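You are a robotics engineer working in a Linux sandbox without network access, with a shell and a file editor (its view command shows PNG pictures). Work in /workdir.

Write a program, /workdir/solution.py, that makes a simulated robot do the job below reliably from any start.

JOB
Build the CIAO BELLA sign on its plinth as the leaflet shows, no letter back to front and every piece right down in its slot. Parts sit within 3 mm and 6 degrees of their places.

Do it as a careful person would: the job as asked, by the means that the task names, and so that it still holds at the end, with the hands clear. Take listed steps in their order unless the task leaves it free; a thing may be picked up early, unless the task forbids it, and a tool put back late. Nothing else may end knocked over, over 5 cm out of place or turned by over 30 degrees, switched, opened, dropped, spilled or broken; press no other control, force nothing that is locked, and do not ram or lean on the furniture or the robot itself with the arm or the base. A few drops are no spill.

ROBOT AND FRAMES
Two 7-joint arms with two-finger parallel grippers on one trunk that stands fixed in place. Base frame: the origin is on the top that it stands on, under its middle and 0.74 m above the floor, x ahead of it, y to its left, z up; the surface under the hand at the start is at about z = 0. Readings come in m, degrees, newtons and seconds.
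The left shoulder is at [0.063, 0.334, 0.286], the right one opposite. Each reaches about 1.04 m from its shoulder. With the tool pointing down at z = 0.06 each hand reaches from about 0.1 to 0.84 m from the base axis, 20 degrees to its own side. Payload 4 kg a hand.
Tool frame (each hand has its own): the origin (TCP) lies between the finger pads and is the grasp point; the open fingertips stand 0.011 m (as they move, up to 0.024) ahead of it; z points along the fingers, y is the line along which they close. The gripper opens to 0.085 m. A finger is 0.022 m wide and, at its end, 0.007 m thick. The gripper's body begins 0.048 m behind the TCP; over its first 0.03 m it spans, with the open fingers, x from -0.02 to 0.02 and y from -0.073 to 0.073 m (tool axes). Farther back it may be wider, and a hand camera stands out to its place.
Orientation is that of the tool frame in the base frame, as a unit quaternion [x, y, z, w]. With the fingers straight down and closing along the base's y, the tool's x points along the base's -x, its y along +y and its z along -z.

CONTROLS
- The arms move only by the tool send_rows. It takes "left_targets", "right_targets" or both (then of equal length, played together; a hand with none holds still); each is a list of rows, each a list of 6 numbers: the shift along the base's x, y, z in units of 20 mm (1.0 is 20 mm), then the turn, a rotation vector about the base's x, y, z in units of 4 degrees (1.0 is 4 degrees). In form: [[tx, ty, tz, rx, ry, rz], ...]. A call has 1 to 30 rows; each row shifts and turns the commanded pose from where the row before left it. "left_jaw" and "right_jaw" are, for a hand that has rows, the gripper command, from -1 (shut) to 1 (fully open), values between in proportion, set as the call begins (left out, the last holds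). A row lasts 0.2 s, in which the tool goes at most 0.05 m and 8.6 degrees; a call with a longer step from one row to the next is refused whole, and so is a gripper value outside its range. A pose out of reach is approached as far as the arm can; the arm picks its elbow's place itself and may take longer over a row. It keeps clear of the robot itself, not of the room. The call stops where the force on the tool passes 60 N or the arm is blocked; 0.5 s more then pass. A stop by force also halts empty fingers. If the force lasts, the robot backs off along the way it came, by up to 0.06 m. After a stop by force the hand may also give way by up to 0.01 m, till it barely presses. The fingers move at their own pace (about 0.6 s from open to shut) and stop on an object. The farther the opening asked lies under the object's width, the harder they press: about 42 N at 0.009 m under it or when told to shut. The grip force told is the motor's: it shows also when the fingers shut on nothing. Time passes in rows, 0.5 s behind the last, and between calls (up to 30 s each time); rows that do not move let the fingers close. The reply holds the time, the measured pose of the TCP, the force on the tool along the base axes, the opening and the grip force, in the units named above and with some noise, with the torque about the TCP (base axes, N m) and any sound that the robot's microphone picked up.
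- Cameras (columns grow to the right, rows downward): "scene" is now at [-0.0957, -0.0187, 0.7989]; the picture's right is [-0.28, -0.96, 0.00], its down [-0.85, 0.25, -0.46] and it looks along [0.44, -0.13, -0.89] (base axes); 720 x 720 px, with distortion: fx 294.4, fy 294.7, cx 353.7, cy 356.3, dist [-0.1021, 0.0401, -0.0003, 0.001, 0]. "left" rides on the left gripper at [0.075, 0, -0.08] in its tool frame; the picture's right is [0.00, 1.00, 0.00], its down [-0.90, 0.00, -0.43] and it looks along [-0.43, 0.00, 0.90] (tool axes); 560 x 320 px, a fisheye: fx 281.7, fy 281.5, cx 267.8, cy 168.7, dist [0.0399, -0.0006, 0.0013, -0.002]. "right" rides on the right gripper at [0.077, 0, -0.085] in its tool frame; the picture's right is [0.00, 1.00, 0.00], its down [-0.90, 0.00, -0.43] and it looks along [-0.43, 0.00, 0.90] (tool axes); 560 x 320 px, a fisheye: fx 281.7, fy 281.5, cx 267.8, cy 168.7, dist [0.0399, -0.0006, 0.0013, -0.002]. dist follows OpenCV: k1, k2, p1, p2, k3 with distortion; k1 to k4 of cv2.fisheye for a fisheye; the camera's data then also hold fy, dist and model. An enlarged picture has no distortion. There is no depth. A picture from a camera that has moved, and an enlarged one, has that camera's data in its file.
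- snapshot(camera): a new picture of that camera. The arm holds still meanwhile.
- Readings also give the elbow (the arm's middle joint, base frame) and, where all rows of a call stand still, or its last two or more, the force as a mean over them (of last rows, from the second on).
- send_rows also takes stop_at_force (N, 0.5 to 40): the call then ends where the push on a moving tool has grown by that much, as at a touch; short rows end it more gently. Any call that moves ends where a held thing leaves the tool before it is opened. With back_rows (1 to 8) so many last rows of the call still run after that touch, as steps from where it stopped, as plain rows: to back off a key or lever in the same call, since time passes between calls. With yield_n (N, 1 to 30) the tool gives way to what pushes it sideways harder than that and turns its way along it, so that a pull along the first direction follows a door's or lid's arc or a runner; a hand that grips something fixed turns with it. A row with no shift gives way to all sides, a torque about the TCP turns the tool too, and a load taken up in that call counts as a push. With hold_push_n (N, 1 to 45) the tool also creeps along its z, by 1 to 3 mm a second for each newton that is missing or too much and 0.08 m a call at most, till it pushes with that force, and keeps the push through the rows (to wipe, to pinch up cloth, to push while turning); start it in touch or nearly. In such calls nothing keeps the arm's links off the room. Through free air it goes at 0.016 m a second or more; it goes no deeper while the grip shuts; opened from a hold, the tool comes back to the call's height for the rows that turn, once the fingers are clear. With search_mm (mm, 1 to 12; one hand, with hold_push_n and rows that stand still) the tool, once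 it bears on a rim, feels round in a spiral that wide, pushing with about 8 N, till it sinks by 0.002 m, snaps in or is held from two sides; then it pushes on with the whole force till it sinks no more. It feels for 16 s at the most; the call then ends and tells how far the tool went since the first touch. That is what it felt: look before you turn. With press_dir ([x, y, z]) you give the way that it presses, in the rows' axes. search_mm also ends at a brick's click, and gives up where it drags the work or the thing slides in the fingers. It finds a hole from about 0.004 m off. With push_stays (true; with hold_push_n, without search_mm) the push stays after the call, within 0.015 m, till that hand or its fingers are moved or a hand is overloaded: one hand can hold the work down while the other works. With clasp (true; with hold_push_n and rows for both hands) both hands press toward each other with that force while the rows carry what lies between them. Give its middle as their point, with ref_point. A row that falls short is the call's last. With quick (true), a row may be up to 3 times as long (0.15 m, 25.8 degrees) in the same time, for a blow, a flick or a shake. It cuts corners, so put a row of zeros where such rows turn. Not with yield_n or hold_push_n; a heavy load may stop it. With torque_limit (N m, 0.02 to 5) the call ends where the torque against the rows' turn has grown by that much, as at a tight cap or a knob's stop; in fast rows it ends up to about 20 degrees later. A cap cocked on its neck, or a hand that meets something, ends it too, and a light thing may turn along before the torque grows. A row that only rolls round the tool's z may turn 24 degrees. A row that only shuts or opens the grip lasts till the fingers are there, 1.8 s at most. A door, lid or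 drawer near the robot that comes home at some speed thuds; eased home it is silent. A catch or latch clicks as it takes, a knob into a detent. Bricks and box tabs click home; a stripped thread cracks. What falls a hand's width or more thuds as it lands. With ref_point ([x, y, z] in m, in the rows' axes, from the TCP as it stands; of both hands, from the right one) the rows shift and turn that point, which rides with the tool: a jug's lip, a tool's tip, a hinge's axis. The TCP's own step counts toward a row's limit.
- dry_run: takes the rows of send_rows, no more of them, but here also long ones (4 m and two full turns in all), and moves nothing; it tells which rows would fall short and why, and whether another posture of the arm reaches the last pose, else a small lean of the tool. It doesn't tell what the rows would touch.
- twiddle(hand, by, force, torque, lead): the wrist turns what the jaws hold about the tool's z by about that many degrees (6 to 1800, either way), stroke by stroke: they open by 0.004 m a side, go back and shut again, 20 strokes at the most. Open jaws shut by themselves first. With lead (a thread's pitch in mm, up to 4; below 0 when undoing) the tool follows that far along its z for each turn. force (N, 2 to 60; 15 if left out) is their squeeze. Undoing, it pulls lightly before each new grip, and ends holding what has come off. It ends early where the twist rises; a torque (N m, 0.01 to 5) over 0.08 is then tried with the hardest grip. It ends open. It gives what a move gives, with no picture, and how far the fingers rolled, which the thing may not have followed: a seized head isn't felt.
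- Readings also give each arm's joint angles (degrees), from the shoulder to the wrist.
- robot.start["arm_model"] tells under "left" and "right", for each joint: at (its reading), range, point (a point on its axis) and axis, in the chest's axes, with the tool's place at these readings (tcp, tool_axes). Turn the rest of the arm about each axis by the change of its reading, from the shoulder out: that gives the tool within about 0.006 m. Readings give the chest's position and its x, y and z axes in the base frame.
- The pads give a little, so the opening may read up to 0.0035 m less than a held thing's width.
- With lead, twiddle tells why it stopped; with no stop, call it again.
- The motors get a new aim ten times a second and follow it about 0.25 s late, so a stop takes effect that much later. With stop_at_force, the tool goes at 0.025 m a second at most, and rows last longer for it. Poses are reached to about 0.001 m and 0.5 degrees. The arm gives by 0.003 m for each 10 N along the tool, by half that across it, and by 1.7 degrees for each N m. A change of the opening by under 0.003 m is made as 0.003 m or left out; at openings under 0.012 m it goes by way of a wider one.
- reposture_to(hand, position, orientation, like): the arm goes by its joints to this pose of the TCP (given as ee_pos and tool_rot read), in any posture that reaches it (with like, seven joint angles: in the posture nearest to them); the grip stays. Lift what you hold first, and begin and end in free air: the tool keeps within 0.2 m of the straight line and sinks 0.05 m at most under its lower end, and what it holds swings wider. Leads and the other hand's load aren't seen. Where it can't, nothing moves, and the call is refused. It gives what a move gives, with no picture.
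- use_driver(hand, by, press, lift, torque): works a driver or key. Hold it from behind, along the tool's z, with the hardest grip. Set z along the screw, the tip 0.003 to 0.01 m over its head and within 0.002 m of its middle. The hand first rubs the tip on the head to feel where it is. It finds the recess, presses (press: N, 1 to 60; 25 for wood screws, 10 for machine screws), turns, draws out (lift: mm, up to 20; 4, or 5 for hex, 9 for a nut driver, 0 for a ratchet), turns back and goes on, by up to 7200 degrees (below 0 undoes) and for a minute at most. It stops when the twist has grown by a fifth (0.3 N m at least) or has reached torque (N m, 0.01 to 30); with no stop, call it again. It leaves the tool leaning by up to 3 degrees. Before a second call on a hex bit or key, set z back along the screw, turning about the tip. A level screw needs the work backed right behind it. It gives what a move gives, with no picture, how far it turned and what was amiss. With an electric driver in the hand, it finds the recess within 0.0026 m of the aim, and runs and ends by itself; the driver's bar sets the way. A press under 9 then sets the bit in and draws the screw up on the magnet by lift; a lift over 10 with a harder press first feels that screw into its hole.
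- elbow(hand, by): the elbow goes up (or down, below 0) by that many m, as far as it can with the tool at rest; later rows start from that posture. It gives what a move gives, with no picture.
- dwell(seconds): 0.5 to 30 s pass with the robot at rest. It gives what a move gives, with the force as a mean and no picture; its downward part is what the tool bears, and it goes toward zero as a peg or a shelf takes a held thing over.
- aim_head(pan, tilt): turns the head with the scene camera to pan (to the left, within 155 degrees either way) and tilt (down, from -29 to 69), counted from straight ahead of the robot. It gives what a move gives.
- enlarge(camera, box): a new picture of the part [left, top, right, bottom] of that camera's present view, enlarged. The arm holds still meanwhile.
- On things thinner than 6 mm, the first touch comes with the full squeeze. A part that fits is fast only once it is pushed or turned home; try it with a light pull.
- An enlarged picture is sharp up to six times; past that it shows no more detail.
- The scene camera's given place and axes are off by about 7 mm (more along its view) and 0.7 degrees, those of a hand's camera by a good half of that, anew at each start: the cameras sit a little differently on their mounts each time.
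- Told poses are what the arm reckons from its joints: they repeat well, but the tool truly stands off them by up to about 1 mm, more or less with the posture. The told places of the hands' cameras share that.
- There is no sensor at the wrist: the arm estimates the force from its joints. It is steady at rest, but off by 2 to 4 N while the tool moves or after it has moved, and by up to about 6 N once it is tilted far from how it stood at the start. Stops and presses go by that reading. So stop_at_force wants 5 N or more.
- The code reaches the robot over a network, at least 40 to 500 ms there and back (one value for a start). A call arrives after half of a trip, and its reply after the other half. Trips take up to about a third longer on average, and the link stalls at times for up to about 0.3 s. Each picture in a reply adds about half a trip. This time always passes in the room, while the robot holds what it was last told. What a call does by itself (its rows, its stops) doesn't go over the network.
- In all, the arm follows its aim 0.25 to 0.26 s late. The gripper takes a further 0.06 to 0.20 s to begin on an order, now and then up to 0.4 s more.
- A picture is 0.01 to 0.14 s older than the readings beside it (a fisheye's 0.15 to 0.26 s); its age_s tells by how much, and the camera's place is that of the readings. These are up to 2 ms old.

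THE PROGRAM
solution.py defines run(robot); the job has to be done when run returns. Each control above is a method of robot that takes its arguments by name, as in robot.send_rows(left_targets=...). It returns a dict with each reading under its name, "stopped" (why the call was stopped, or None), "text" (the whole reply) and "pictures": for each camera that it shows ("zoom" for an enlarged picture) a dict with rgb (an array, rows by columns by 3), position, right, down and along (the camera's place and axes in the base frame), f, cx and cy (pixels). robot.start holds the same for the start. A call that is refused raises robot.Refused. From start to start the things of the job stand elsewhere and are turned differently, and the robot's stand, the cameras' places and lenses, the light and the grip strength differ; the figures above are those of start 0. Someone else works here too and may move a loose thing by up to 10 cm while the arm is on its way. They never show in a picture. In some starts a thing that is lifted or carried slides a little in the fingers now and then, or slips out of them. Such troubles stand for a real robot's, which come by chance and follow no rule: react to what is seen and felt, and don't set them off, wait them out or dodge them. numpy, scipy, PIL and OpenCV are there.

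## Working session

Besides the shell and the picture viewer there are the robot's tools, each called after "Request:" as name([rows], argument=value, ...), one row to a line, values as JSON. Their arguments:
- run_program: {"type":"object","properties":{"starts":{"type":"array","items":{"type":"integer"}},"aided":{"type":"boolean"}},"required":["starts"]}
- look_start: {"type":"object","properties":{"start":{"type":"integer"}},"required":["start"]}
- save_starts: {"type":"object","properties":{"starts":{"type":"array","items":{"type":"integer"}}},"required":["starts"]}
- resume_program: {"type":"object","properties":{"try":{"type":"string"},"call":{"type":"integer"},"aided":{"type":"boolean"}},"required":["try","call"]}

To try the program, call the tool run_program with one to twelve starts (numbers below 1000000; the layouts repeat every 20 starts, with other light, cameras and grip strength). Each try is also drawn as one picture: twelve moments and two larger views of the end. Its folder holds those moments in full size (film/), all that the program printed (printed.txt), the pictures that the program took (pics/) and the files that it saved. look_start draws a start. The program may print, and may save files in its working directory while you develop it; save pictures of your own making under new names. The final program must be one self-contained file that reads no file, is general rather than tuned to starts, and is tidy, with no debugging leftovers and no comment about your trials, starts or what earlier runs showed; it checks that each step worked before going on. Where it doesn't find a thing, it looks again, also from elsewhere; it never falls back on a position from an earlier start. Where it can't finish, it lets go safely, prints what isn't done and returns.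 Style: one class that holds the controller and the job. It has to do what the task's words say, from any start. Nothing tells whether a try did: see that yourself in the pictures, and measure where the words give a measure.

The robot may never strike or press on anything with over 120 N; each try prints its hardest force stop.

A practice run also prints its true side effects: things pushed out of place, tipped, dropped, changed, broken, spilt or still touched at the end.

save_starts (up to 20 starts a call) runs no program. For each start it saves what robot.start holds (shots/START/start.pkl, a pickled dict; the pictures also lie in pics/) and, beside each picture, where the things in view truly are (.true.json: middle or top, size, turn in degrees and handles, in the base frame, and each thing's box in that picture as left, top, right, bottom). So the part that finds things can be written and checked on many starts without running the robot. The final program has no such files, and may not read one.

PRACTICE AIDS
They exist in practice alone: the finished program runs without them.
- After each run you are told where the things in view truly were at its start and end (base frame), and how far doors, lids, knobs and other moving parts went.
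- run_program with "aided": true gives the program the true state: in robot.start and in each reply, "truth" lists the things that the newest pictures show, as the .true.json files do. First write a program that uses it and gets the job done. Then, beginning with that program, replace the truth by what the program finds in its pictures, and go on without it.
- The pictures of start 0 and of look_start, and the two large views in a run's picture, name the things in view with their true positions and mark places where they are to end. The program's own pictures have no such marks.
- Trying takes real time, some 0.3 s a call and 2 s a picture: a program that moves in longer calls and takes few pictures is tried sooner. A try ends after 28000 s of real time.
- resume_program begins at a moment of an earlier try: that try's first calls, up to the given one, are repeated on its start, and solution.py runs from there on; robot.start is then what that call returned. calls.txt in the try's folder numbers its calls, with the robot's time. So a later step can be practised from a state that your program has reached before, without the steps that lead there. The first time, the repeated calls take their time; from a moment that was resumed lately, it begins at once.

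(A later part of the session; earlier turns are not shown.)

```bash
cd /workdir && cat src/c_vision.py
```

```text
    # ------------------------------------------------------------------ pictures

    def look(self, camera, points=None):
        """An undistorted picture that just takes in some points, or all that a camera sees."""
        lens = self.lens[camera]
        size = np.array(lens["rgb"].shape[1::-1])
        low, high = np.zeros(2), size
        if points is not None:
            told = told_pose(lens) if camera == "scene" else self.tool(camera) @ self.camera_mount[camera]
            local = moved(inv(told @ self.camera_error[camera].pose), points)
            angle = np.arctan2(norm(local[:, :2], axis=1, keepdims=True), local[:, 2:]).clip(0, 1.1)
            off_axis = angle if lens["model"] == "fisheye" else np.tan(angle)
            off_axis *= 1 + lens["dist"][0] * off_axis ** 2 + lens["dist"][1] * off_axis ** 4
            pixels = unit(local[:, :2]) * off_axis * lens["f"] + (lens["cx"], lens["cy"])
            half = np.minimum(max(np.ptp(pixels, axis=0).max(), size[0] / 6), size) / 2
            middle = np.clip((pixels.min(axis=0) + pixels.max(axis=0)) / 2, half, size - half)
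            low, high = middle - half, middle + half
        picture = self.robot.enlarge(camera=camera, box=[int(v) for v in (*low, *high)])["pictures"]["zoom"]
        if camera == "scene":
            self.lens[camera] = lens | {key: picture[key] for key in ("position", "right", "down", "along")}
        rgb = cv2.GaussianBlur(picture["rgb"].astype(np.float32), (0, 0), 0.8)
        return SimpleNamespace(
            camera=camera, told=told_pose(picture), error=estimate(np.eye(4), error(0.5, 0.1)),
            f=picture["f"], centre=np.array([picture["cx"], picture["cy"]]), rgb=rgb,
            grey=grown((rgb.min(axis=2) > 0.7 * rgb.max(axis=2) - 6).astype(np.uint8), 1),
            solids=self.robot_solids(camera))

    def robot_solids(self, camera):
        """What of the robot may stand in a camera's way."""
        solids = self.trunk_solids()
        for hand in HANDS:
            gripper = hand_solids(self.opening(hand))[:12 if hand == camera else None]
            solids += self.arm_solids(hand, self.joints(hand)) + placed(self.tool(hand), gripper)
        return solids

    def eye(self, view):
        """The pose of the camera that took a picture, as far as it is known."""
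        return view.told @ self.camera_error[view.camera].pose @ view.error.pose

    def project(self, view, points):
        return to_pixels(view, moved(inv(self.eye(view)), points))

    def at_height(self, view, pixels, height):
        """The points at a height that pixels show."""
        eye = self.eye(view)
        rays = to_rays(view, pixels) @ eye[:3, :3].T
        return eye[:3, 3] + rays * (height - eye[2, 3]) / np.minimum(rays[..., 2:], -1e-3)

    def in_sight(self, view, points, pieces=()):
        """Which points are in a picture, behind neither the robot, the plinth, the leaflet nor
        one of the given pieces. The robot has no colour, so it is not where the picture has."""
        pixels, eye = self.project(view, points), self.eye(view)[:3, 3]
        seen = np.all((pixels > 3) & (pixels < len(view.rgb) - 4), axis=1)
        columns, rows = pixels.clip(0, len(view.rgb) - 1).round().astype(int).T
        grey = seen & (view.grey[rows, columns] > 0)
        seen[grey] = ~hidden(view.solids, points[grey], eye)
        things = [(pose, half, -0.001) for pose, half, _ in self.thing_solids(pieces)]
        return seen & ~hidden(things, points, eye) if things else seen

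    # ------------------------------------------------------------------ fitting poses to edges

    def visible_edges(self, view, thing):
        """The edge points of a thing that a picture should show, and which are on its outline."""
        edges = thing.model.edges
        sight = unit(moved(inv(thing.pose), self.eye(view)[:3, 3]) - edges.point)
        first, second = (np.sum(normal * sight, axis=1) > 0 for normal in (edges.first, edges.second))
        keep = (first != second) | (first & (np.sum(edges.first * edges.second, axis=1) < 0.8))
        keep &= np.abs(np.sum(edges.along * sight, axis=1)) < 0.96
        if thing.model.relief is not None:
            march = edges.point[:, None] + sight[:, None] * np.arange(1.5, 70, 1.5)[:, None] * MM
            keep &= ~inside(thing.model.relief, march).any(axis=1)
        others = [piece for piece in self.pieces if piece is not thing]
        keep[keep] = self.in_sight(view, moved(thing.pose, edges.point[keep]), others)
        return subset(SimpleNamespace(**vars(edges), outline=first != second), keep)

    def match_edges(self, view, thing, reach):
        """Seeks each edge point of a thing across its edge, within a reach (m). A point that is
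        found gets the plane through the camera and the edge as seen."""
        edges = self.visible_edges(view, thing)
        if len(edges.point) == 0:
            return SimpleNamespace(point=edges.point, plane=edges.point, found=edges.outline, pixel=0)
        to_camera = inv(self.eye(view)) @ thing.pose
        pixels, ahead, away = (to_pixels(view, moved(to_camera, edges.point + 1e-4 * step))
                               for step in (0, edges.along, edges.away))
        along = unit(ahead - pixels)
        across = along[:, ::-1] * (1, -1)
        across *= np.where(np.sum(across * (away - pixels), axis=1) < 0, -1, 1)[:, None]
        pixel = np.median(moved(to_camera, edges.point)[:, 2]) / view.f
        stride = max(0.5, reach / pixel / 24)
        count, margin = int(max(reach / pixel, 2) / stride), int(np.ceil(2 / stride)) + 1
        offsets = np.arange(-count - margin, count + margin + 1) * stride
        line = pixels[:, None] + across[:, None] * offsets[:, None]
        profile = sum(sampled(view.rgb, line + side * along[:, None]) for side in (-1.5, 0, 1.5)) / 3
        slope = gaussian_filter1d(profile, 1.5, axis=1, order=1)[:, margin:-margin]
        inner, outer = profile[:, :-2 * margin], profile[:, 2 * margin:]
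        if thing.colour == "white":
            pale = ramp(inner.min(axis=2) / (inner.max(axis=2) + 1), 0.5, 0.62)
            strength = np.maximum(-slope[..., 2], 0) * pale
            contrast = pale * (inner - outer)[..., 2] / (inner[..., 2] + 20)
        else:
            share = colour_share(profile, thing.colour)
            own, beyond = share[:, :-2 * margin], share[:, 2 * margin:]
            fitting = own * np.where(edges.outline[:, None], 1 - 0.75 * beyond, beyond)
            strength = norm(slope, axis=2) * fitting
            contrast = fitting * norm(inner - outer, axis=2) / (norm(inner, axis=2) + 30)
        rows = np.arange(len(pixels))
        best = np.argmax(strength * (1 - 0.5 * np.linspace(-1, 1, 2 * count + 1) ** 2), axis=1)
        sharpness = -slope[..., 2] if thing.colour == "white" else norm(slope, axis=2)
        for _ in range(3):
            nearby = np.clip(best[:, None] + (-1, 0, 1), 0, 2 * count)
            best = nearby[rows, np.argmax(sharpness[rows[:, None], nearby], axis=1)]
        before, peak, after = (sharpness[rows, np.clip(best + i, 0, 2 * count)] for i in (-1, 0, 1))
        offset = best - count + 0.5 * (after - before) / np.maximum(2 * peak - before - after, 1e-6)
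        seen = pixels + across * np.clip(offset, -count, count)[:, None] * stride
        return SimpleNamespace(
            point=edges.point, plane=unit(np.cross(to_rays(view, seen), to_rays(view, seen + along))),
            found=(contrast[rows, best] > 0.035) & (best > 0) & (best < 2 * count), pixel=pixel)

    def fit(self, sightings, free, reaches):
        """Corrects the free estimates till the things lie on their edges in the pictures.
        Sightings are (view, thing); the reaches (mm) say how far edges are sought in turn."""
        columns = {id(item): slice(6 * i, 6 * i + 6) for i, item in enumerate(free)}
        for reach in np.array(reaches) * MM:
            matches = [self.match_edges(view, thing, reach) for view, thing in sightings]
            for tolerance in reach * np.array([0.8, 0.4, 0.25]):
                rows = [block_diag(*(item.weight for item in free))]
                misses = [item.weight @ to_twist(inv(item.prior) @ item.pose) for item in free]
                for (view, thing), match in zip(sightings, matches):
                    to_camera = inv(self.eye(view)) @ thing.pose
                    own, plane = match.point[match.found], match.plane[match.found]
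                    seen, normal = moved(to_camera, own), plane @ to_camera[:3, :3]
                    miss = np.sum(seen * plane, axis=1)
                    noise = np.hypot(0.7 * match.pixel, 0.4 * MM)
                    weight = 1 / noise / (1 + (miss / max(tolerance, 0.7 * noise)) ** 2)
                    by_camera = -np.hstack([plane, np.cross(seen, plane)])
                    block = np.zeros((len(miss), 6 * len(free)))
                    for item, slope in ((thing, np.hstack([normal, np.cross(own, normal)])),
                                        (view.error, by_camera),
                                        (self.camera_error[view.camera], by_camera)):
                        if id(item) in columns:
                            block[:, columns[id(item)]] = slope
                    rows.append(block * weight[:, None])
                    misses.append(miss * weight)
                rows = np.vstack(rows)
                steps = np.linalg.solve(rows.T @ rows, -rows.T @ np.concatenate(misses))
                for item, step in zip(free, steps.reshape(-1, 6)):
                    item.pose = item.pose @ from_twist(step)

    def agreement(self, view, thing):
        """The share of a thing's visible edge points that lie on an edge in a picture."""
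        match = self.match_edges(view, thing, 1.2 * MM)
        miss = np.sum(moved(inv(self.eye(view)) @ thing.pose, match.point) * match.plane, axis=1)
        return np.sum(match.found & (np.abs(miss) < 0.5 * MM + 0.5 * match.pixel)) / max(len(miss), 25)

    # ------------------------------------------------------------------ the table, plinth and leaflet

    def from_above(self, view, image, xs, ys, height):
        """An image laid out over the points of a level grid, with NaN where they are hidden."""
        grid = np.stack(np.broadcast_arrays(xs[:, None], ys, height), axis=-1)
        coarse = grid[1::3, 1::3]
        seen = self.in_sight(view, coarse.reshape(-1, 3)).reshape(coarse.shape[:2])
        seen = cv2.resize(seen.astype(np.uint8), grid.shape[1::-1], interpolation=cv2.INTER_NEAREST)
        return np.where(seen, sampled(image, self.project(view, grid), np.nan), np.nan)

    def best_place(self, view, pairs, low, high, headings, cell, taken=()):
        """The pose on the table, between two corners, at which the first point of each pair looks
        whiter than the second, and the share of pairs for which it does."""
        pad = int(norm(pairs[..., :2], axis=-1).max() / cell) + 2
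        counts = (np.subtract(high, low) / cell).astype(int) + 1
        xs, ys = (start + np.arange(-pad, count + pad) * cell for start, count in zip(low, counts))
        whiteness = np.log(view.rgb.min(axis=2) + 10)
        pairs = pairs.round(4)
        layers = {z: self.from_above(view, whiteness, xs, ys, z + 0.0005) for z in set(pairs[..., 2].flat)}
        places = np.stack(np.broadcast_arrays(xs[pad:-pad, None], ys[pad:-pad], 0), axis=-1)
        vacant = np.all([norm(places - pose[:3, 3], axis=2) > 0.125 for pose in taken], axis=0)
        best = (-np.inf, None)
        for angle in headings:
            score = np.zeros(counts, np.float32)
            cells = np.rint(moved(turn("z", angle), pairs)[..., :2] / cell).astype(int) + pad
            for pair, heights in zip(cells, pairs[..., 2]):
                white, dark = (layers[z][i:i + counts[0], j:j + counts[1]]
                               for (i, j), z in zip(pair, heights))
                score += cv2.patchNaNs(white - dark, 0).clip(-0.2, 0.4)
            score = cv2.GaussianBlur(score, (0, 0), 0.8) * vacant
            i, j = np.unravel_index(np.argmax(score), counts)
            if score[i, j] > best[0]:
                best = (score[i, j], shift(*places[i, j]) @ turn("z", angle))
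        return best[1], best[0] / 0.4 / len(pairs)

    def find_table(self, view):
        """How far the wooden top reaches ahead and to either side."""
        xs, ys = np.arange(0.1, 1.1, 0.01), np.arange(-1.2, 1.2, 0.01)
        wood = self.from_above(view, colour_share(view.rgb, "wood"), xs, ys, 0.001)

        def first_bare(rows, places):
            bare = np.nansum(rows, axis=1) < 0.15 * np.sum(np.isfinite(rows), axis=1)
            runs = np.flatnonzero(np.convolve(bare, np.ones(4), "valid") == 4)
            return places[runs[0] if len(runs) else -1]

        left, right = (first_bare(wood[5:50].T[side], ys[side])
                       for side in (np.s_[120:], np.s_[120::-1]))
        far = first_bare(wood[:, (ys > right) & (ys < left)], xs)
        return SimpleNamespace(far=far, left=left, right=right)

    def anywhere(self, view, pairs, headings, cell, taken=()):
        low, high = (0.05, self.table.right + 0.05), (self.table.far - 0.1, self.table.left - 0.05)
        return self.best_place(view, pairs, low, high, headings, cell, taken)

    def find_plinth(self, view):
        """Seeks the plinth all over the table. Returns whether it was found."""
        before, self.plinth = self.plinth, None
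        model = plinth_model()
        pose, score = self.anywhere(view, model.pairs, np.arange(-136, -43, 2), 0.003)
        found = estimate(pose, error((10, 10, 1), (0.2, 0.2, 3)), model=model, colour="white")
        self.plinth = found if score > 0.3 else before
        return self.plinth is found

    def find_leaflet(self, view):
        self.leaflet = None
        pose, score = self.anywhere(view, leaflet_pairs(), np.arange(-130, -49, 2), 0.004)
        self.leaflet = pose if score > 0.15 else None

    def find_holders(self, view):
        self.holders = []
        for _ in range(2):
            pose, score = self.anywhere(view, holder_pairs(), np.arange(-180, 0, 4), 0.004, self.holders)
            if score > 0.15:
                self.holders.append(pose)

    def support(self, point):
        """The height of the surface under a point."""
        solids = self.holder_solids() + placed(self.plinth.pose, self.plinth.model.solids)
        return max([0] + [pose[2, 3] + half[2] for pose, half, _ in solids
                          if np.all(np.abs(moved(inv(pose), point)[:2]) < half[:2])])

    # ------------------------------------------------------------------ the pieces

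    def window(self, view, spot, colour, pixel, ignore=None):
        """The part of a picture round a spot, at a given size of pixel (m): where it has a colour
        that no known piece accounts for, and where something else may stand in front."""
        size, eye = int(0.18 / pixel), self.eye(view)
        local = moved(inv(eye), spot)
        f = local[2] / pixel
        part = SimpleNamespace(f=f, centre=size / 2 - local[:2] / pixel, size=size, eye=eye)
        rays = to_rays(part, np.stack(np.meshgrid(*[np.arange(size)] * 2), axis=-1))
        rgb = sampled(view.rgb, to_pixels(view, rays))
        coarse = moved(eye, rays[2::4, 2::4] * local[2])
        coarse = self.raised(coarse, eye[:3, 3], spot[2])
        seen = self.in_sight(view, coarse.reshape(-1, 3)).reshape(coarse.shape[:2]).astype(np.uint8)
        blocked = 1 - cv2.resize(seen, (size, size), interpolation=cv2.INTER_NEAREST)
        for other in set(PIECE_COLOURS) - {colour}:
            blocked |= grown((colour_share(rgb, other) > 0.5).astype(np.uint8), 1)
        for piece in self.pieces:
            if piece is not ignore and norm(piece.pose[:3, 3] - spot) < 0.25:
                blocked |= grown(silhouette(piece.model, inv(eye) @ piece.pose, part, size), 1)
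        part.open = (1 - blocked).astype(np.float32)
        part.colour = colour_share(rgb, colour) * part.open
        return part

    @staticmethod
    def raised(points, eye, height):
        """Points drawn toward the eye till they are not under a height."""
        share = np.clip((height - points[..., 2:]) / (eye[2] - points[..., 2:]), 0, 1)
        return points + share * (eye - points)

    def misfit(self, view, piece):
        """The pixels that speak against a piece being where it is thought to be, as a share of
        those that it should cover, and how much of it is in sight."""
        part = self.window(view, moved(piece.pose, piece.model.middle), piece.colour, 0.7 * MM, piece)
        shape = silhouette(piece.model, inv(part.eye) @ piece.pose, part, part.size)
        hull = cv2.fillConvexPoly(np.zeros_like(shape), cv2.convexHull(cv2.findNonZero(shape)), 1)
        lacking = np.sum((1 - grown(1 - shape, 1)) * (part.open - part.colour))
        spilt = np.sum((grown(hull, 5) - grown(shape, 1)) * part.colour)
        shown = np.sum(shape * part.open)
        return (lacking + spilt) / (shown + 1), shown / shape.sum()

    def judge(self, view, piece):
        """Notes how much a picture speaks against a piece, and how much of it the picture shows."""
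        misfit, piece.shown = self.misfit(view, piece)
        piece.doubt = misfit + 0.5 * (1 - self.agreement(view, piece))

    def matches(self, view, spot, colour, shape, stances):
        """Slides the silhouettes of a shape over the picture round a spot. Returns (score, pose)
        for each stance, which gives a piece's turn and height."""
        model = self.models[shape]
        part = self.window(view, spot, colour, 1.5 * MM)
        pixel, border, results = self.project(view, spot), 24, []
        for stance in stances:
            middle = moved(stance, model.middle)
            pose = shift(*self.at_height(view, pixel, middle[2]) - middle) @ stance
            drawn = silhouette(model, inv(part.eye) @ pose, part, part.size)[border:-border, border:-border]
            score = (cv2.matchTemplate(part.colour, (2.5 * drawn - 0.5 * grown(drawn, 3)).astype(np.float32),
                                       cv2.TM_CCORR)
                     - cv2.matchTemplate(part.open, drawn.astype(np.float32), cv2.TM_CCORR))
            _, best, _, place = cv2.minMaxLoc(score)
            there = pixel + (np.array(place) - border) * view.f / part.f
            results.append((best, shift(*self.at_height(view, there, middle[2]) - middle) @ stance))
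        return results

    def recognise(self, view, spot, colour, stances, expected_error):
        """The pieces that a patch of colour might be, fitted to a picture, likeliest first."""
        candidates = []
        for shape in sorted({kind.split()[1] for kind, _, _ in LEAFLET_ORDER if kind.startswith(colour)}):
            model, taken = self.models[shape], []
            for score, pose in sorted(self.matches(view, spot, colour, shape, stances(model)),
                                      key=lambda match: -match[0]):
                if len(taken) < 3 and all(self.turned(model, pose, other) > 40 for other in taken):
                    taken.append(pose)
                    candidates.append((score, estimate(
                        pose, expected_error, model.middle, kind=f"{colour} {shape}", colour=colour,
                        model=model, slot=None, grip=None, sure=False)))
        candidates.sort(key=lambda candidate: -candidate[0])
        pieces = [piece for score, piece in candidates[:7] if score > 0.55 * candidates[0][0]]
        for piece in pieces:
            self.fit([(view, piece)], [piece], (4, 3, 2, 1.2))
            self.judge(view, piece)
        return sorted(pieces, key=lambda piece: piece.doubt)

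    @staticmethod
    def turned(model, a, b):
        """The angle between two poses of a piece, which may look the same from behind."""
        return min(apart(a, b @ turn("z", flip))[1] for flip in (0, 180)[:1 + model.symmetric])
```

```bash
cd /workdir && cat src/d_search.py
```

```text
    # ------------------------------------------------------------------ taking stock

    def patches(self, view):
        """The (colour, spot) of patches on the table that no known piece accounts for."""
        size, eye = len(view.rgb), self.eye(view)
        unexplained = np.ones((size, size), np.uint8)
        for piece in self.pieces:
            depth = moved(inv(eye), piece.pose[:3, 3])[2]
            if depth > 0.08:
                shape = silhouette(piece.model, inv(eye) @ piece.pose, view, size)
                unexplained[grown(shape, int(4 * MM * view.f / depth) + 2) > 0] = 0
        for colour in PIECE_COLOURS:
            mask = unexplained * (colour_share(view.rgb, colour) > 0.6)
            count, labels, stats, _ = cv2.connectedComponentsWithStats(mask)
            thickness = cv2.distanceTransform(mask, cv2.DIST_L2, 3)
            for label in np.flatnonzero(stats[1:, cv2.CC_STAT_AREA] > 15) + 1:
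                core = np.unravel_index(np.argmax(thickness * (labels == label)), mask.shape)
                ray = [self.at_height(view, np.array(core[::-1]), z) for z in np.arange(0.13, 0.02, -0.01)]
                spot = next(point for point in ray if point[2] < self.support(point) + 0.035)
                pixel = moved(inv(eye), spot)[2] / view.f
                if (stats[label, cv2.CC_STAT_AREA] * pixel ** 2 > 150 * MM ** 2
                        and thickness[core] * pixel > 3.5 * MM and pixel < 4 * MM
                        and -0.06 < spot[0] < self.table.far and self.table.right < spot[1] < self.table.left
                        and self.in_sight(view, spot[None])[0]):
                    yield colour, spot

    def identify(self, view, spot, colour):
        """Adds the piece that a patch of colour most likely is: upright, or else fallen."""
        def upright(model):
            seat = TAB if colour == "yellow" else HOLDER_TOP
            return [shift(z=max(seat, self.support(spot))) @ turn("z", angle)
                    for angle in range(0, 180 if model.symmetric else 360, 15)]

        def lying(model):
            return [shift(z=self.support(spot) + 0.009) @ turn("z", angle) @ turn("x", side)
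                    for angle in range(0, 360, 15) for side in (90, -90)[:2 - model.symmetric]]

        candidates = self.recognise(view, spot, colour, upright, error((10, 10, 3), (0.3, 0.3, 15)))
        if not candidates or candidates[0].doubt > SURE_DOUBT:
            candidates += self.recognise(view, spot, colour, lying, error((10, 3, 10), (5, 15, 5)))
        if not candidates:
            return
        best = min(candidates, key=lambda piece: piece.doubt)
        rivals = [piece.doubt for piece in candidates
                  if piece.kind != best.kind or self.turned(best.model, piece.pose, best.pose) > 25]
        best.sure = best.doubt < min([SURE_DOUBT] + [doubt - 0.07 for doubt in rivals]) and best.shown > 0.6
        same = self.loose(best.kind)
        if best.sure and same and not self.missing()[best.kind]:
            self.forget(same[0])
        self.pieces.append(best)

    def scan(self, wide):
        """Compares a wide picture with the pieces known: forgets those that are gone, and takes
        a closer look at whatever is new."""
        for piece in list(self.pieces):
            if piece.grip is None and self.in_sight(wide, self.middle(piece)[None])[0]:
                misfit, shown = self.misfit(wide, piece)
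                if misfit > 0.5 and shown > 0.4:
                    self.forget(piece)
        tried, close = [], None
        for _ in range(2 * len(LEAFLET_ORDER)):
            fresh = ((colour, spot) for colour, spot in self.patches(wide)
                     if all(norm(spot - other) > 0.025 for other in tried))
            colour, spot = next(fresh, (None, None))
            if colour is None:
                return
            tried.append(spot)
            if close is None or np.any(np.abs(self.project(close, ball(spot, 0.05)) / len(close.rgb) - 0.5) > 0.5):
                close = self.look(wide.camera, ball(spot, 0.11))
            self.identify(close, spot, colour)

    @staticmethod
    def middle(piece):
        return moved(piece.pose, piece.model.middle)

    def forget(self, piece):
        self.pieces = [other for other in self.pieces if other is not piece]

    def loose(self, kind):
        return [piece for piece in self.pieces if piece.kind == kind and piece.sure and piece.slot is None]

    def missing(self):
        return (Counter(kind for kind, _, _ in LEAFLET_ORDER)
                - Counter(piece.kind for piece in self.pieces if piece.sure))

    def vantages(self, hand, target, azimuth):
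        """Postures from which a hand's camera sees a point, from as near to a side as may be."""
        obstacles, blocking = self.obstacles(hand), self.trunk_solids() + self.thing_solids([])
        for aside, elevation, distance in itertools.product(
                (0, 25, -25, 50, -50), (55, 68, 40), (0.24, 0.33)):
            camera = (shift(*target) @ turn("z", azimuth + aside - 90) @ turn("x", 90 + elevation)
                      @ shift(z=-distance))
            pose = camera @ inv(self.camera_mount[hand])
            joints = self.posture(hand, pose)
            if (joints is not None and self.clearance(hand, pose, self.opening(hand), obstacles) > 0.02
                    and not hidden(blocking, target[None], camera[:3, 3])[0]):
                yield joints

    def go_and_see(self, hands, target, azimuths):
        """Brings a hand's camera to where it sees a point. Returns the hand, or None."""
        for hand, azimuth in itertools.product(hands, azimuths):
            if any(self.send(hand, joints) for joints in itertools.islice(self.vantages(hand, target, azimuth), 3)):
                return hand
        return None

    def inspect(self, target, azimuths, piece=None):
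        """Looks round a point with the nearer hand, afresh at a piece that is in doubt."""
        hand = self.go_and_see(HANDS if target[1] > 0 else HANDS[::-1], target, azimuths)
        if hand:
            self.forget(piece)
            self.scan(self.look(hand, ball(target, 0.16)))

    def survey(self):
        """Looks over the table with the scene camera while both arms are out of the way."""
        require(all([self.rest(hand) for hand in HANDS]), "an arm could not get out of the way")
        if self.table is None:
            self.table = self.find_table(self.look("scene"))
        wide = self.look("scene", [(x, y, 0) for x in (0, self.table.far)
                                   for y in (self.table.left, self.table.right)])
        if self.plinth is None or self.agreement(wide, self.plinth) < 0.5:
            require(self.find_plinth(wide), "the plinth is not in sight")
            self.fit([(wide, self.plinth)], [self.plinth], (6, 4, 3))
            self.carry_along()
        self.find_leaflet(wide)
        self.find_holders(wide)
        return wide

    def carry_along(self):
        """Keeps the pieces that are in their slots with the plinth."""
        for piece in self.pieces:
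            if piece.slot:
                piece.pose = self.plinth.pose @ slot_pose(*piece.slot)

    def calibrate(self):
        """Learns how the cameras truly sit from pictures of the plinth taken from several sides."""
        level = shift(*self.plinth.pose[:2, 3]) @ turn("z", heading(self.plinth.pose))
        expect(self.plinth, level, error((15, 15, 0.5), (0.1, 0.1, 3)))
        corners = moved(level, 1.15 * skin(self.plinth.model.solids, 1))
        views = [self.register(self.look("scene", corners))]
        for hand in HANDS:
            for x, azimuths in ((0.05, (-35, 35)), (-0.06, (-90, 90)), (0, (-145, 145))):
                target = moved(level, (x, 0, 0.1))
                if self.go_and_see([hand], target, np.add(azimuths, heading(level))):
                    views.append(self.register(self.look(hand, ball(target, 0.14))))
        views = [view for view in views if self.agreement(view, self.plinth) > 0.7]
        require({view.camera for view in views} == set(self.camera_error),
                "a camera does not see the plinth")
        self.fit([(view, self.plinth) for view in views],
                 [self.plinth, *self.camera_error.values(), *(view.error for view in views)],
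                 (3, 2, 1.5, 1))

    def register(self, view):
        """Shifts a picture's own error so that it shows the plinth where that is thought to be."""
        plinth, self.plinth = self.plinth, None
        middle, guesses = plinth.pose[:2, 3], []
        for height in np.linspace(-0.024, 0.024, 7):
            pose, _ = self.best_place(
                view, plinth.model.pairs + (0, 0, height), middle - 0.04, middle + 0.04,
                heading(plinth.pose) + np.arange(-2, 3), 0.002)
            guesses.append(estimate(shift(z=height) @ pose, error(10, 1), model=plinth.model,
                                    colour="white"))
            self.fit([(view, guesses[-1])], guesses[-1:], (4, 3, 2, 1.2, 1.2))
        seen = max(guesses, key=lambda guess: self.agreement(view, guess))
        view.error.pose = inv(self.eye(view)) @ plinth.pose @ inv(seen.pose) @ self.eye(view)
        self.plinth = plinth
        return view

    def take_stock(self, kinds):
        """Finds where the pieces are, and looks from elsewhere for any of some kinds that lack."""
        def lacking():
            return any(self.missing()[kind] for kind in kinds)

        self.scan(self.survey())
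        for hand in HANDS:
            if lacking():
                self.scan(self.look(hand))
        for aside in (20, -35, 90):
            for piece in [piece for piece in self.pieces if not piece.sure]:
                if lacking() and any(piece is known for known in self.pieces):
                    self.inspect(self.middle(piece), heading(piece.pose) + aside + np.array([90, -90]), piece)
        for x, y in itertools.product((0.1, 0.42), np.linspace(self.table.left - 0.15, self.table.right + 0.15, 5)):
            if lacking():
                self.inspect(np.array([x, y, 0.11]), (0, 90, -90) if x < 0.3 else (180, 90, -90))
```

```bash
cd /workdir && cat src/e_plan.py src/f_job.py
```

```text
    # ------------------------------------------------------------------ choosing a grasp

    @staticmethod
    def face_grasps(model):
        """Tool poses in a piece's frame that pinch its two faces."""
        for tilt, flip in itertools.product((0, 12, -12, 22, -22, 32, -32, 42, -42, 52, -52), (0, 180)):
            pose = (shift(*model.pinch) @ turn("z", flip) @ turn("y", tilt) @ turn("x", 180)
                    @ shift(z=-PINCH))
            yield SimpleNamespace(pose=pose, width=THICKNESS, cost=abs(tilt) / (30 if tilt > 0 else 20))

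    @staticmethod
    def end_grasps(model):
        """Tool poses in a piece's frame that pinch its two ends, slanting from a face."""
        height, width = model.ends
        for side, tilt, flip in itertools.product((-1, 1), (35, 45, 55), (90, -90)):
            pose = (shift(0, side * 0.004, height) @ turn("x", -side * tilt) @ turn("z", flip)
                    @ turn("x", 180) @ shift(z=-0.017))
            yield SimpleNamespace(pose=pose, width=width, cost=3 + abs(tilt - 45) / 30)

    def stroke_cost(self, hand, low, opening, obstacles):
        """What it costs to work at a pose and rise from it: little where gaps and joints have
        room to spare, and without bound where they have none."""
        poses = [shift(z=z) @ low for z in np.array([0, 0.25, 0.55, 1]) * ARRIVAL]
        postures = [self.posture(hand, pose) for pose in poses]
        if any(joints is None for joints in postures):
            return np.inf
        gap = min(self.clearance(hand, pose, opening, obstacles) for pose in poses)
        spare = np.minimum(postures - JOINT_LOW, JOINT_HIGH - postures)[:, [0, 1, 3, 4, 5, 6]].min()
        reach = norm((low[:3, 3] - self.arms[hand].shoulder)[:2])
        return np.inf if gap < 0.002 else 2 * ramp(gap, 0.008, 0.002) + ramp(spare, 15, 0) + reach

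    def holds(self, piece, poses, grasps, spare_opening):
        """The ways in which a hand can hold a piece in one of some (cost, pose), cheapest first."""
        holds = []
        for hand in HANDS:
            obstacles = self.obstacles(hand, without=piece)
            for grasp, (cost, pose) in itertools.product(grasps, poses):
                cost += grasp.cost + self.stroke_cost(hand, pose @ grasp.pose, grasp.width + spare_opening, obstacles)
                if cost < np.inf:
                    holds.append(SimpleNamespace(cost=cost, hand=hand, grasp=grasp, pose=pose))
        return sorted(holds, key=lambda hold: hold.cost)

    def seats(self, piece, pose, slot):
        """The (cost, pose) in which a piece reads properly in a slot. One that looks the same
        from behind had better keep the face that it shows to the robot."""
        seat = self.plinth.pose @ slot_pose(*slot)
        if not piece.model.symmetric:
            return [(0, seat)]
        return [(4 * (option[:3, 0] @ pose[:3, 0] < 0 and lean(pose) < 10), option)
                for option in (seat, seat @ turn("z", 180))]

    def free_spots(self, piece):
        """Places on the bare table where a piece can stand, those with most room first."""
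        others = [other for other in self.pieces if other is not piece]
        solids = stacked(self.thing_solids(others) + self.holder_solids() + self.trunk_solids())
        spots = np.array(list(itertools.product(
            np.arange(0.14, self.table.far - 0.2, 0.04),
            np.arange(self.table.right + 0.1, self.table.left - 0.1, 0.04), [TAB])))
        room = np.minimum(distances(solids, spots).min(axis=0), 0.09)
        taken = []
        for spot in spots[np.argsort(0.1 * norm(spots - (0.3, 0, TAB), axis=1) - room)]:
            if distances(solids, spot[None]).min() > 0.05 and all(norm(spot - other) > 0.07 for other in taken):
                taken.append(spot)
        return taken

    def plans(self, piece, slot):
        """Ways to get a piece into a slot, cheapest first. Where no one grasp suits both ends,
        a plan leads to a spot on the table from which another grasp does."""
        def plan(cost, pick, pose, slot):
            return SimpleNamespace(cost=cost, piece=piece, hand=pick.hand, grasp=pick.grasp, pose=pose, slot=slot)

        faces = list(self.face_grasps(piece.model))
        picks = self.holds(piece, [(0, piece.pose)], faces, APPROACH_SPARE)
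        puts = self.holds(piece, self.seats(piece, piece.pose, slot), faces, RELEASE_SPARE)
        plans = [plan(pick.cost + put.cost - put.grasp.cost, pick, put.pose, slot)
                 for pick, put in itertools.product(picks, puts)
                 if pick.hand == put.hand and pick.grasp is put.grasp]
        if min((plan.cost for plan in plans), default=np.inf) > 5.5:
            picks += self.holds(piece, [(0, piece.pose)], list(self.end_grasps(piece.model)), APPROACH_SPARE)
            obstacles = {hand: self.obstacles(hand, without=piece) for hand in HANDS}

            def cheapest(holds, pose):
                costs = ((hold.cost + self.stroke_cost(hold.hand, pose @ hold.grasp.pose,
                                                       hold.grasp.width + APPROACH_SPARE, obstacles[hold.hand]), hold)
                         for hold in holds[:8])
                return next((pair for pair in costs if pair[0] < np.inf), (np.inf, None))

            for count, spot in enumerate(self.free_spots(piece)):
                if count >= 4 and any(plan.slot is None for plan in plans):
                    break
                for angle in range(0, 360, 30):
                    pose = shift(*spot) @ turn("z", angle)
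                    first, pick = cheapest(picks, pose)
                    second, put = cheapest(puts, pose) if pick else (np.inf, None)
                    if put:
                        turned = piece.model.symmetric and pose[:3, 0] @ put.pose[:3, 0] < 0.2
                        plans.append(plan(first + second + 3 * turned, pick, pose, None))
        return sorted(plans, key=lambda plan: plan.cost)

    # ------------------------------------------------------------------ handling a piece

    def sight_loose(self, hand, piece):
        """Measures a loose piece with a hand's camera, and makes sure that it is still there."""
        view = self.look(hand, ball(self.middle(piece), 0.065))
        upright = lean(piece.pose) < 3
        expect(piece, piece.pose, error((6, 6, 2), (0.2, 0.2, 6)) if upright else error(5, 4), piece.model.middle)
        self.fit([(view, piece)], [piece], (6, 4, 3, 2, 1.2))
        self.judge(view, piece)
        if piece.doubt > LOST_DOUBT:
            self.forget(piece)
        require(piece.doubt <= LOST_DOUBT, f"the {piece.kind} is not where it was")

    def sight_held(self, hand, slot=None):
        """Measures how a piece sits in the fingers, and where the plinth is from there."""
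        piece, tool = self.held[hand], self.tool(hand)
        across = np.abs(piece.grip[1, :3]) > 0.7
        expect(piece, tool @ piece.grip, error(np.where(across, 0.4, 4), np.where(across, 5, 0.3)),
               inv(piece.grip)[:3, 3])
        around = ball(self.middle(piece), 0.055)
        things = [piece]
        if slot:
            around = np.vstack([around, ball((self.plinth.pose @ slot_pose(*slot))[:3, 3], 0.06)])
            expect(self.plinth, self.plinth.pose, error((3, 3, 1), (0.2, 0.2, 1)), slot_pose(*slot)[:3, 3])
            things.append(self.plinth)
        view, overview = self.look(hand, around), self.look("scene", around)
        expect(overview.error, np.eye(4), error(2, 0.1))
        self.fit([(view, thing) for thing in things], things, (6, 4, 3, 2))
        self.fit([(overview, thing) for thing in things], [overview.error], (4, 3, 2))
        self.fit(list(itertools.product((view, overview), things)), things + [overview.error], (2, 1.5, 1))
        self.judge(view, piece)
        require(piece.doubt <= LOST_DOUBT, f"the {piece.kind} does not sit in the fingers as it should")
        piece.grip = inv(tool) @ piece.pose
        if slot:
            require(max(self.agreement(picture, self.plinth) for picture in (view, overview)) > 0.5,
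                    "the plinth is not where it was")
            self.carry_along()

    def is_holding(self, hand, width):
        return abs(self.opening(hand) - width + 0.001) < 0.0035

    def take(self, plan):
        """Grips a piece and lifts it straight up."""
        hand, piece, grasp = plan.hand, plan.piece, plan.grasp
        self.sight_loose(hand, piece)
        self.slide(hand, shift(z=APPROACH) @ piece.pose @ grasp.pose)
        require(not self.slide(hand, piece.pose @ grasp.pose, stop_at_force=10),
                f"the fingers met something over the {piece.kind}")
        self.sight_loose(hand, piece)
        require(apart(self.aim[hand], piece.pose @ grasp.pose)[0] < 0.005, f"the {piece.kind} has moved")
        self.follow(hand, [piece.pose @ grasp.pose] * 2)
        self.set_opening(hand, 0)
        require(self.is_holding(hand, grasp.width), f"the fingers did not close on the {piece.kind}")
        self.held[hand], piece.grip, piece.slot = piece, inv(grasp.pose), None
        start = self.aim[hand]
        stopped = self.follow(hand, [shift(z=z) @ start for z in (0.003, 0.009, 0.018, 0.03, 0.05, 0.07, 0.085)])
        require(not stopped and self.is_holding(hand, grasp.width), f"the {piece.kind} did not come along")

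    def carry(self, plan, pose):
        """Takes a held piece to a pose, high over its place."""
        hand, piece = plan.hand, plan.piece
        goal = self.posture(hand, pose @ plan.grasp.pose)
        arrived = goal is not None and self.travel(hand, goal)
        require(self.is_holding(hand, plan.grasp.width), f"the {piece.kind} slipped out of the fingers")
        require(arrived, f"there was no clear way for the {piece.kind}")

    def let_go(self, hand, width):
        """Opens the fingers a little and rises from the piece."""
        piece = self.held[hand]
        self.set_opening(hand, width + RELEASE_SPARE)
        self.held[hand], piece.grip = None, None
        self.slide(hand, shift(z=APPROACH) @ self.aim[hand], 0.015)

    def insert(self, plan):
        """Sets a held piece right down into its slot. Returns whether it went in."""
        hand, piece = plan.hand, plan.piece
        facing = inv(self.plinth.pose @ slot_pose(*plan.slot)) @ plan.pose
        facing = turn("z", 180 * (facing[0, 0] < 0))

        def over(height):
            return shift(z=height) @ self.plinth.pose @ slot_pose(*plan.slot) @ facing @ inv(piece.grip)

        self.sight_held(hand, plan.slot)
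        for _ in range(3):
            level = self.aim[hand][2, 3] - over(0)[2, 3]
            path = self.line(self.aim[hand], over(max(level, HOVER))) + self.line(over(max(level, HOVER)), over(HOVER), 0.02)
            require(not self.follow(hand, path), f"the {piece.kind} met something on its way down")
            grip = piece.grip
            self.sight_held(hand, plan.slot)
            if apart(self.tool(hand), over(HOVER))[0] < 0.002 and apart(grip, piece.grip)[1] < 1:
                break
        self.slide(hand, over(TAB + 0.003), 0.01)
        self.settle(hand, over(TAB + 0.003))
        down = shift(z=-TAB - 0.005) @ self.aim[hand]
        self.slide(hand, down, 0.004, stop_at_force=6)
        if self.tool(hand)[2, 3] - over(0)[2, 3] > 0.003:
            self.follow(hand, [self.aim[hand]] * 3, hold_push_n=12, search_mm=3)
        else:
            self.follow(hand, [self.aim[hand]] * 3, hold_push_n=10)
        self.sight_held(hand, plan.slot)
        if self.is_seated(piece, plan.slot):
            return True
        self.slide(hand, shift(z=HOVER) @ self.aim[hand], 0.01)
        return False

    def settle(self, hand, pose):
        """Nudges the tool till its reading is level with a pose to a fraction of a millimetre."""
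        for _ in range(3):
            off = (pose - self.tool(hand))[:2, 3]
            if norm(off) < 0.25 * MM:
                return
            self.follow(hand, [shift(*off) @ self.aim[hand]])

    def is_seated(self, piece, slot):
        seat = self.plinth.pose @ slot_pose(*slot)
        return apart(seat, piece.pose)[0] < 0.002 and self.turned(piece.model, seat, piece.pose) < 3

    def stand(self, plan):
        """Stands a held piece on its tab on the table."""
        hand, piece = plan.hand, plan.piece
        self.sight_held(hand)
        tool = plan.pose @ inv(piece.grip)
        self.slide(hand, shift(z=ARRIVAL) @ tool)
        self.slide(hand, shift(z=0.035) @ tool)
        self.slide(hand, shift(z=-0.004) @ tool, 0.005, stop_at_force=5)
        require(self.tool(hand)[2, 3] - tool[2, 3] < 0.004, f"the {piece.kind} met something over the table")
        piece.pose = plan.pose

    # ------------------------------------------------------------------ the job

    def move_piece(self, kind, slot):
        """Takes a piece of a kind into a slot, or one stage toward it."""
        self.take_stock([kind])
        require(self.loose(kind), f"no {kind} is in sight")
        plans = sorted((plan for piece in self.loose(kind) for plan in self.plans(piece, slot)),
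                       key=lambda plan: plan.cost)
        plan = next((plan for plan in plans[:6] if self.approach(plan)), None)
        require(plan, f"no hand can get at the {kind}")
        self.take(plan)
        self.carry(plan, shift(z=ARRIVAL) @ plan.pose)
        if plan.slot:
            require(any(self.insert(plan) for _ in range(3)), f"the {kind} does not go into its slot")
        else:
            self.stand(plan)
        plan.piece.slot = plan.slot
        self.let_go(plan.hand, plan.grasp.width)

    def approach(self, plan):
        """Brings a hand over its grasp. Returns whether it is there and can go down to it."""
        pose = plan.piece.pose @ plan.grasp.pose
        goal = self.posture(plan.hand, shift(z=APPROACH) @ pose)
        return (goal is not None and self.send(plan.hand, goal, plan.grasp.width + APPROACH_SPARE)
                and self.in_reach(plan.hand, [pose]))

    def is_filled(self, slot):
        return any(piece.slot == slot for piece in self.pieces)

    def free_hands(self):
        for hand in HANDS:
            piece = self.held[hand]
            if piece is not None:
                self.forget(piece)
                self.held[hand] = None
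            self.slide(hand, shift(z=max(0, 0.2 - self.aim[hand][2, 3])) @ self.aim[hand])

    def get_ready(self):
        """Clears the view, and learns the lie of the table and how the cameras sit."""
        self.robot.aim_head(pan=0, tilt=65)
        for hand in HANDS:
            self.slide(hand, shift(z=max(0, 0.35 - self.aim[hand][2, 3])) @ self.aim[hand])
        for hand in HANDS:
            self.rest(hand)
        self.survey()
        self.calibrate()
        self.take_stock([kind for kind, _, _ in LEAFLET_ORDER])

    def build(self):
        self.get_ready()
        for kind, *slot in LEAFLET_ORDER:
            for _ in range(5):
                if self.is_filled(tuple(slot)):
                    break
                try:
                    self.move_piece(kind, tuple(slot))
                except (RuntimeError, self.robot.Refused) as trouble:
                    print(f"Setback: {trouble}.")
                    self.free_hands()
        self.scan(self.survey())
        for kind, *slot in LEAFLET_ORDER:
            if not self.is_filled(tuple(slot)):
                print(f"Not done: the {kind} is not in slot {slot[1] + 1} of the {slot[0]} step.")


def run(robot):
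    SignBuilder(robot).build()
```

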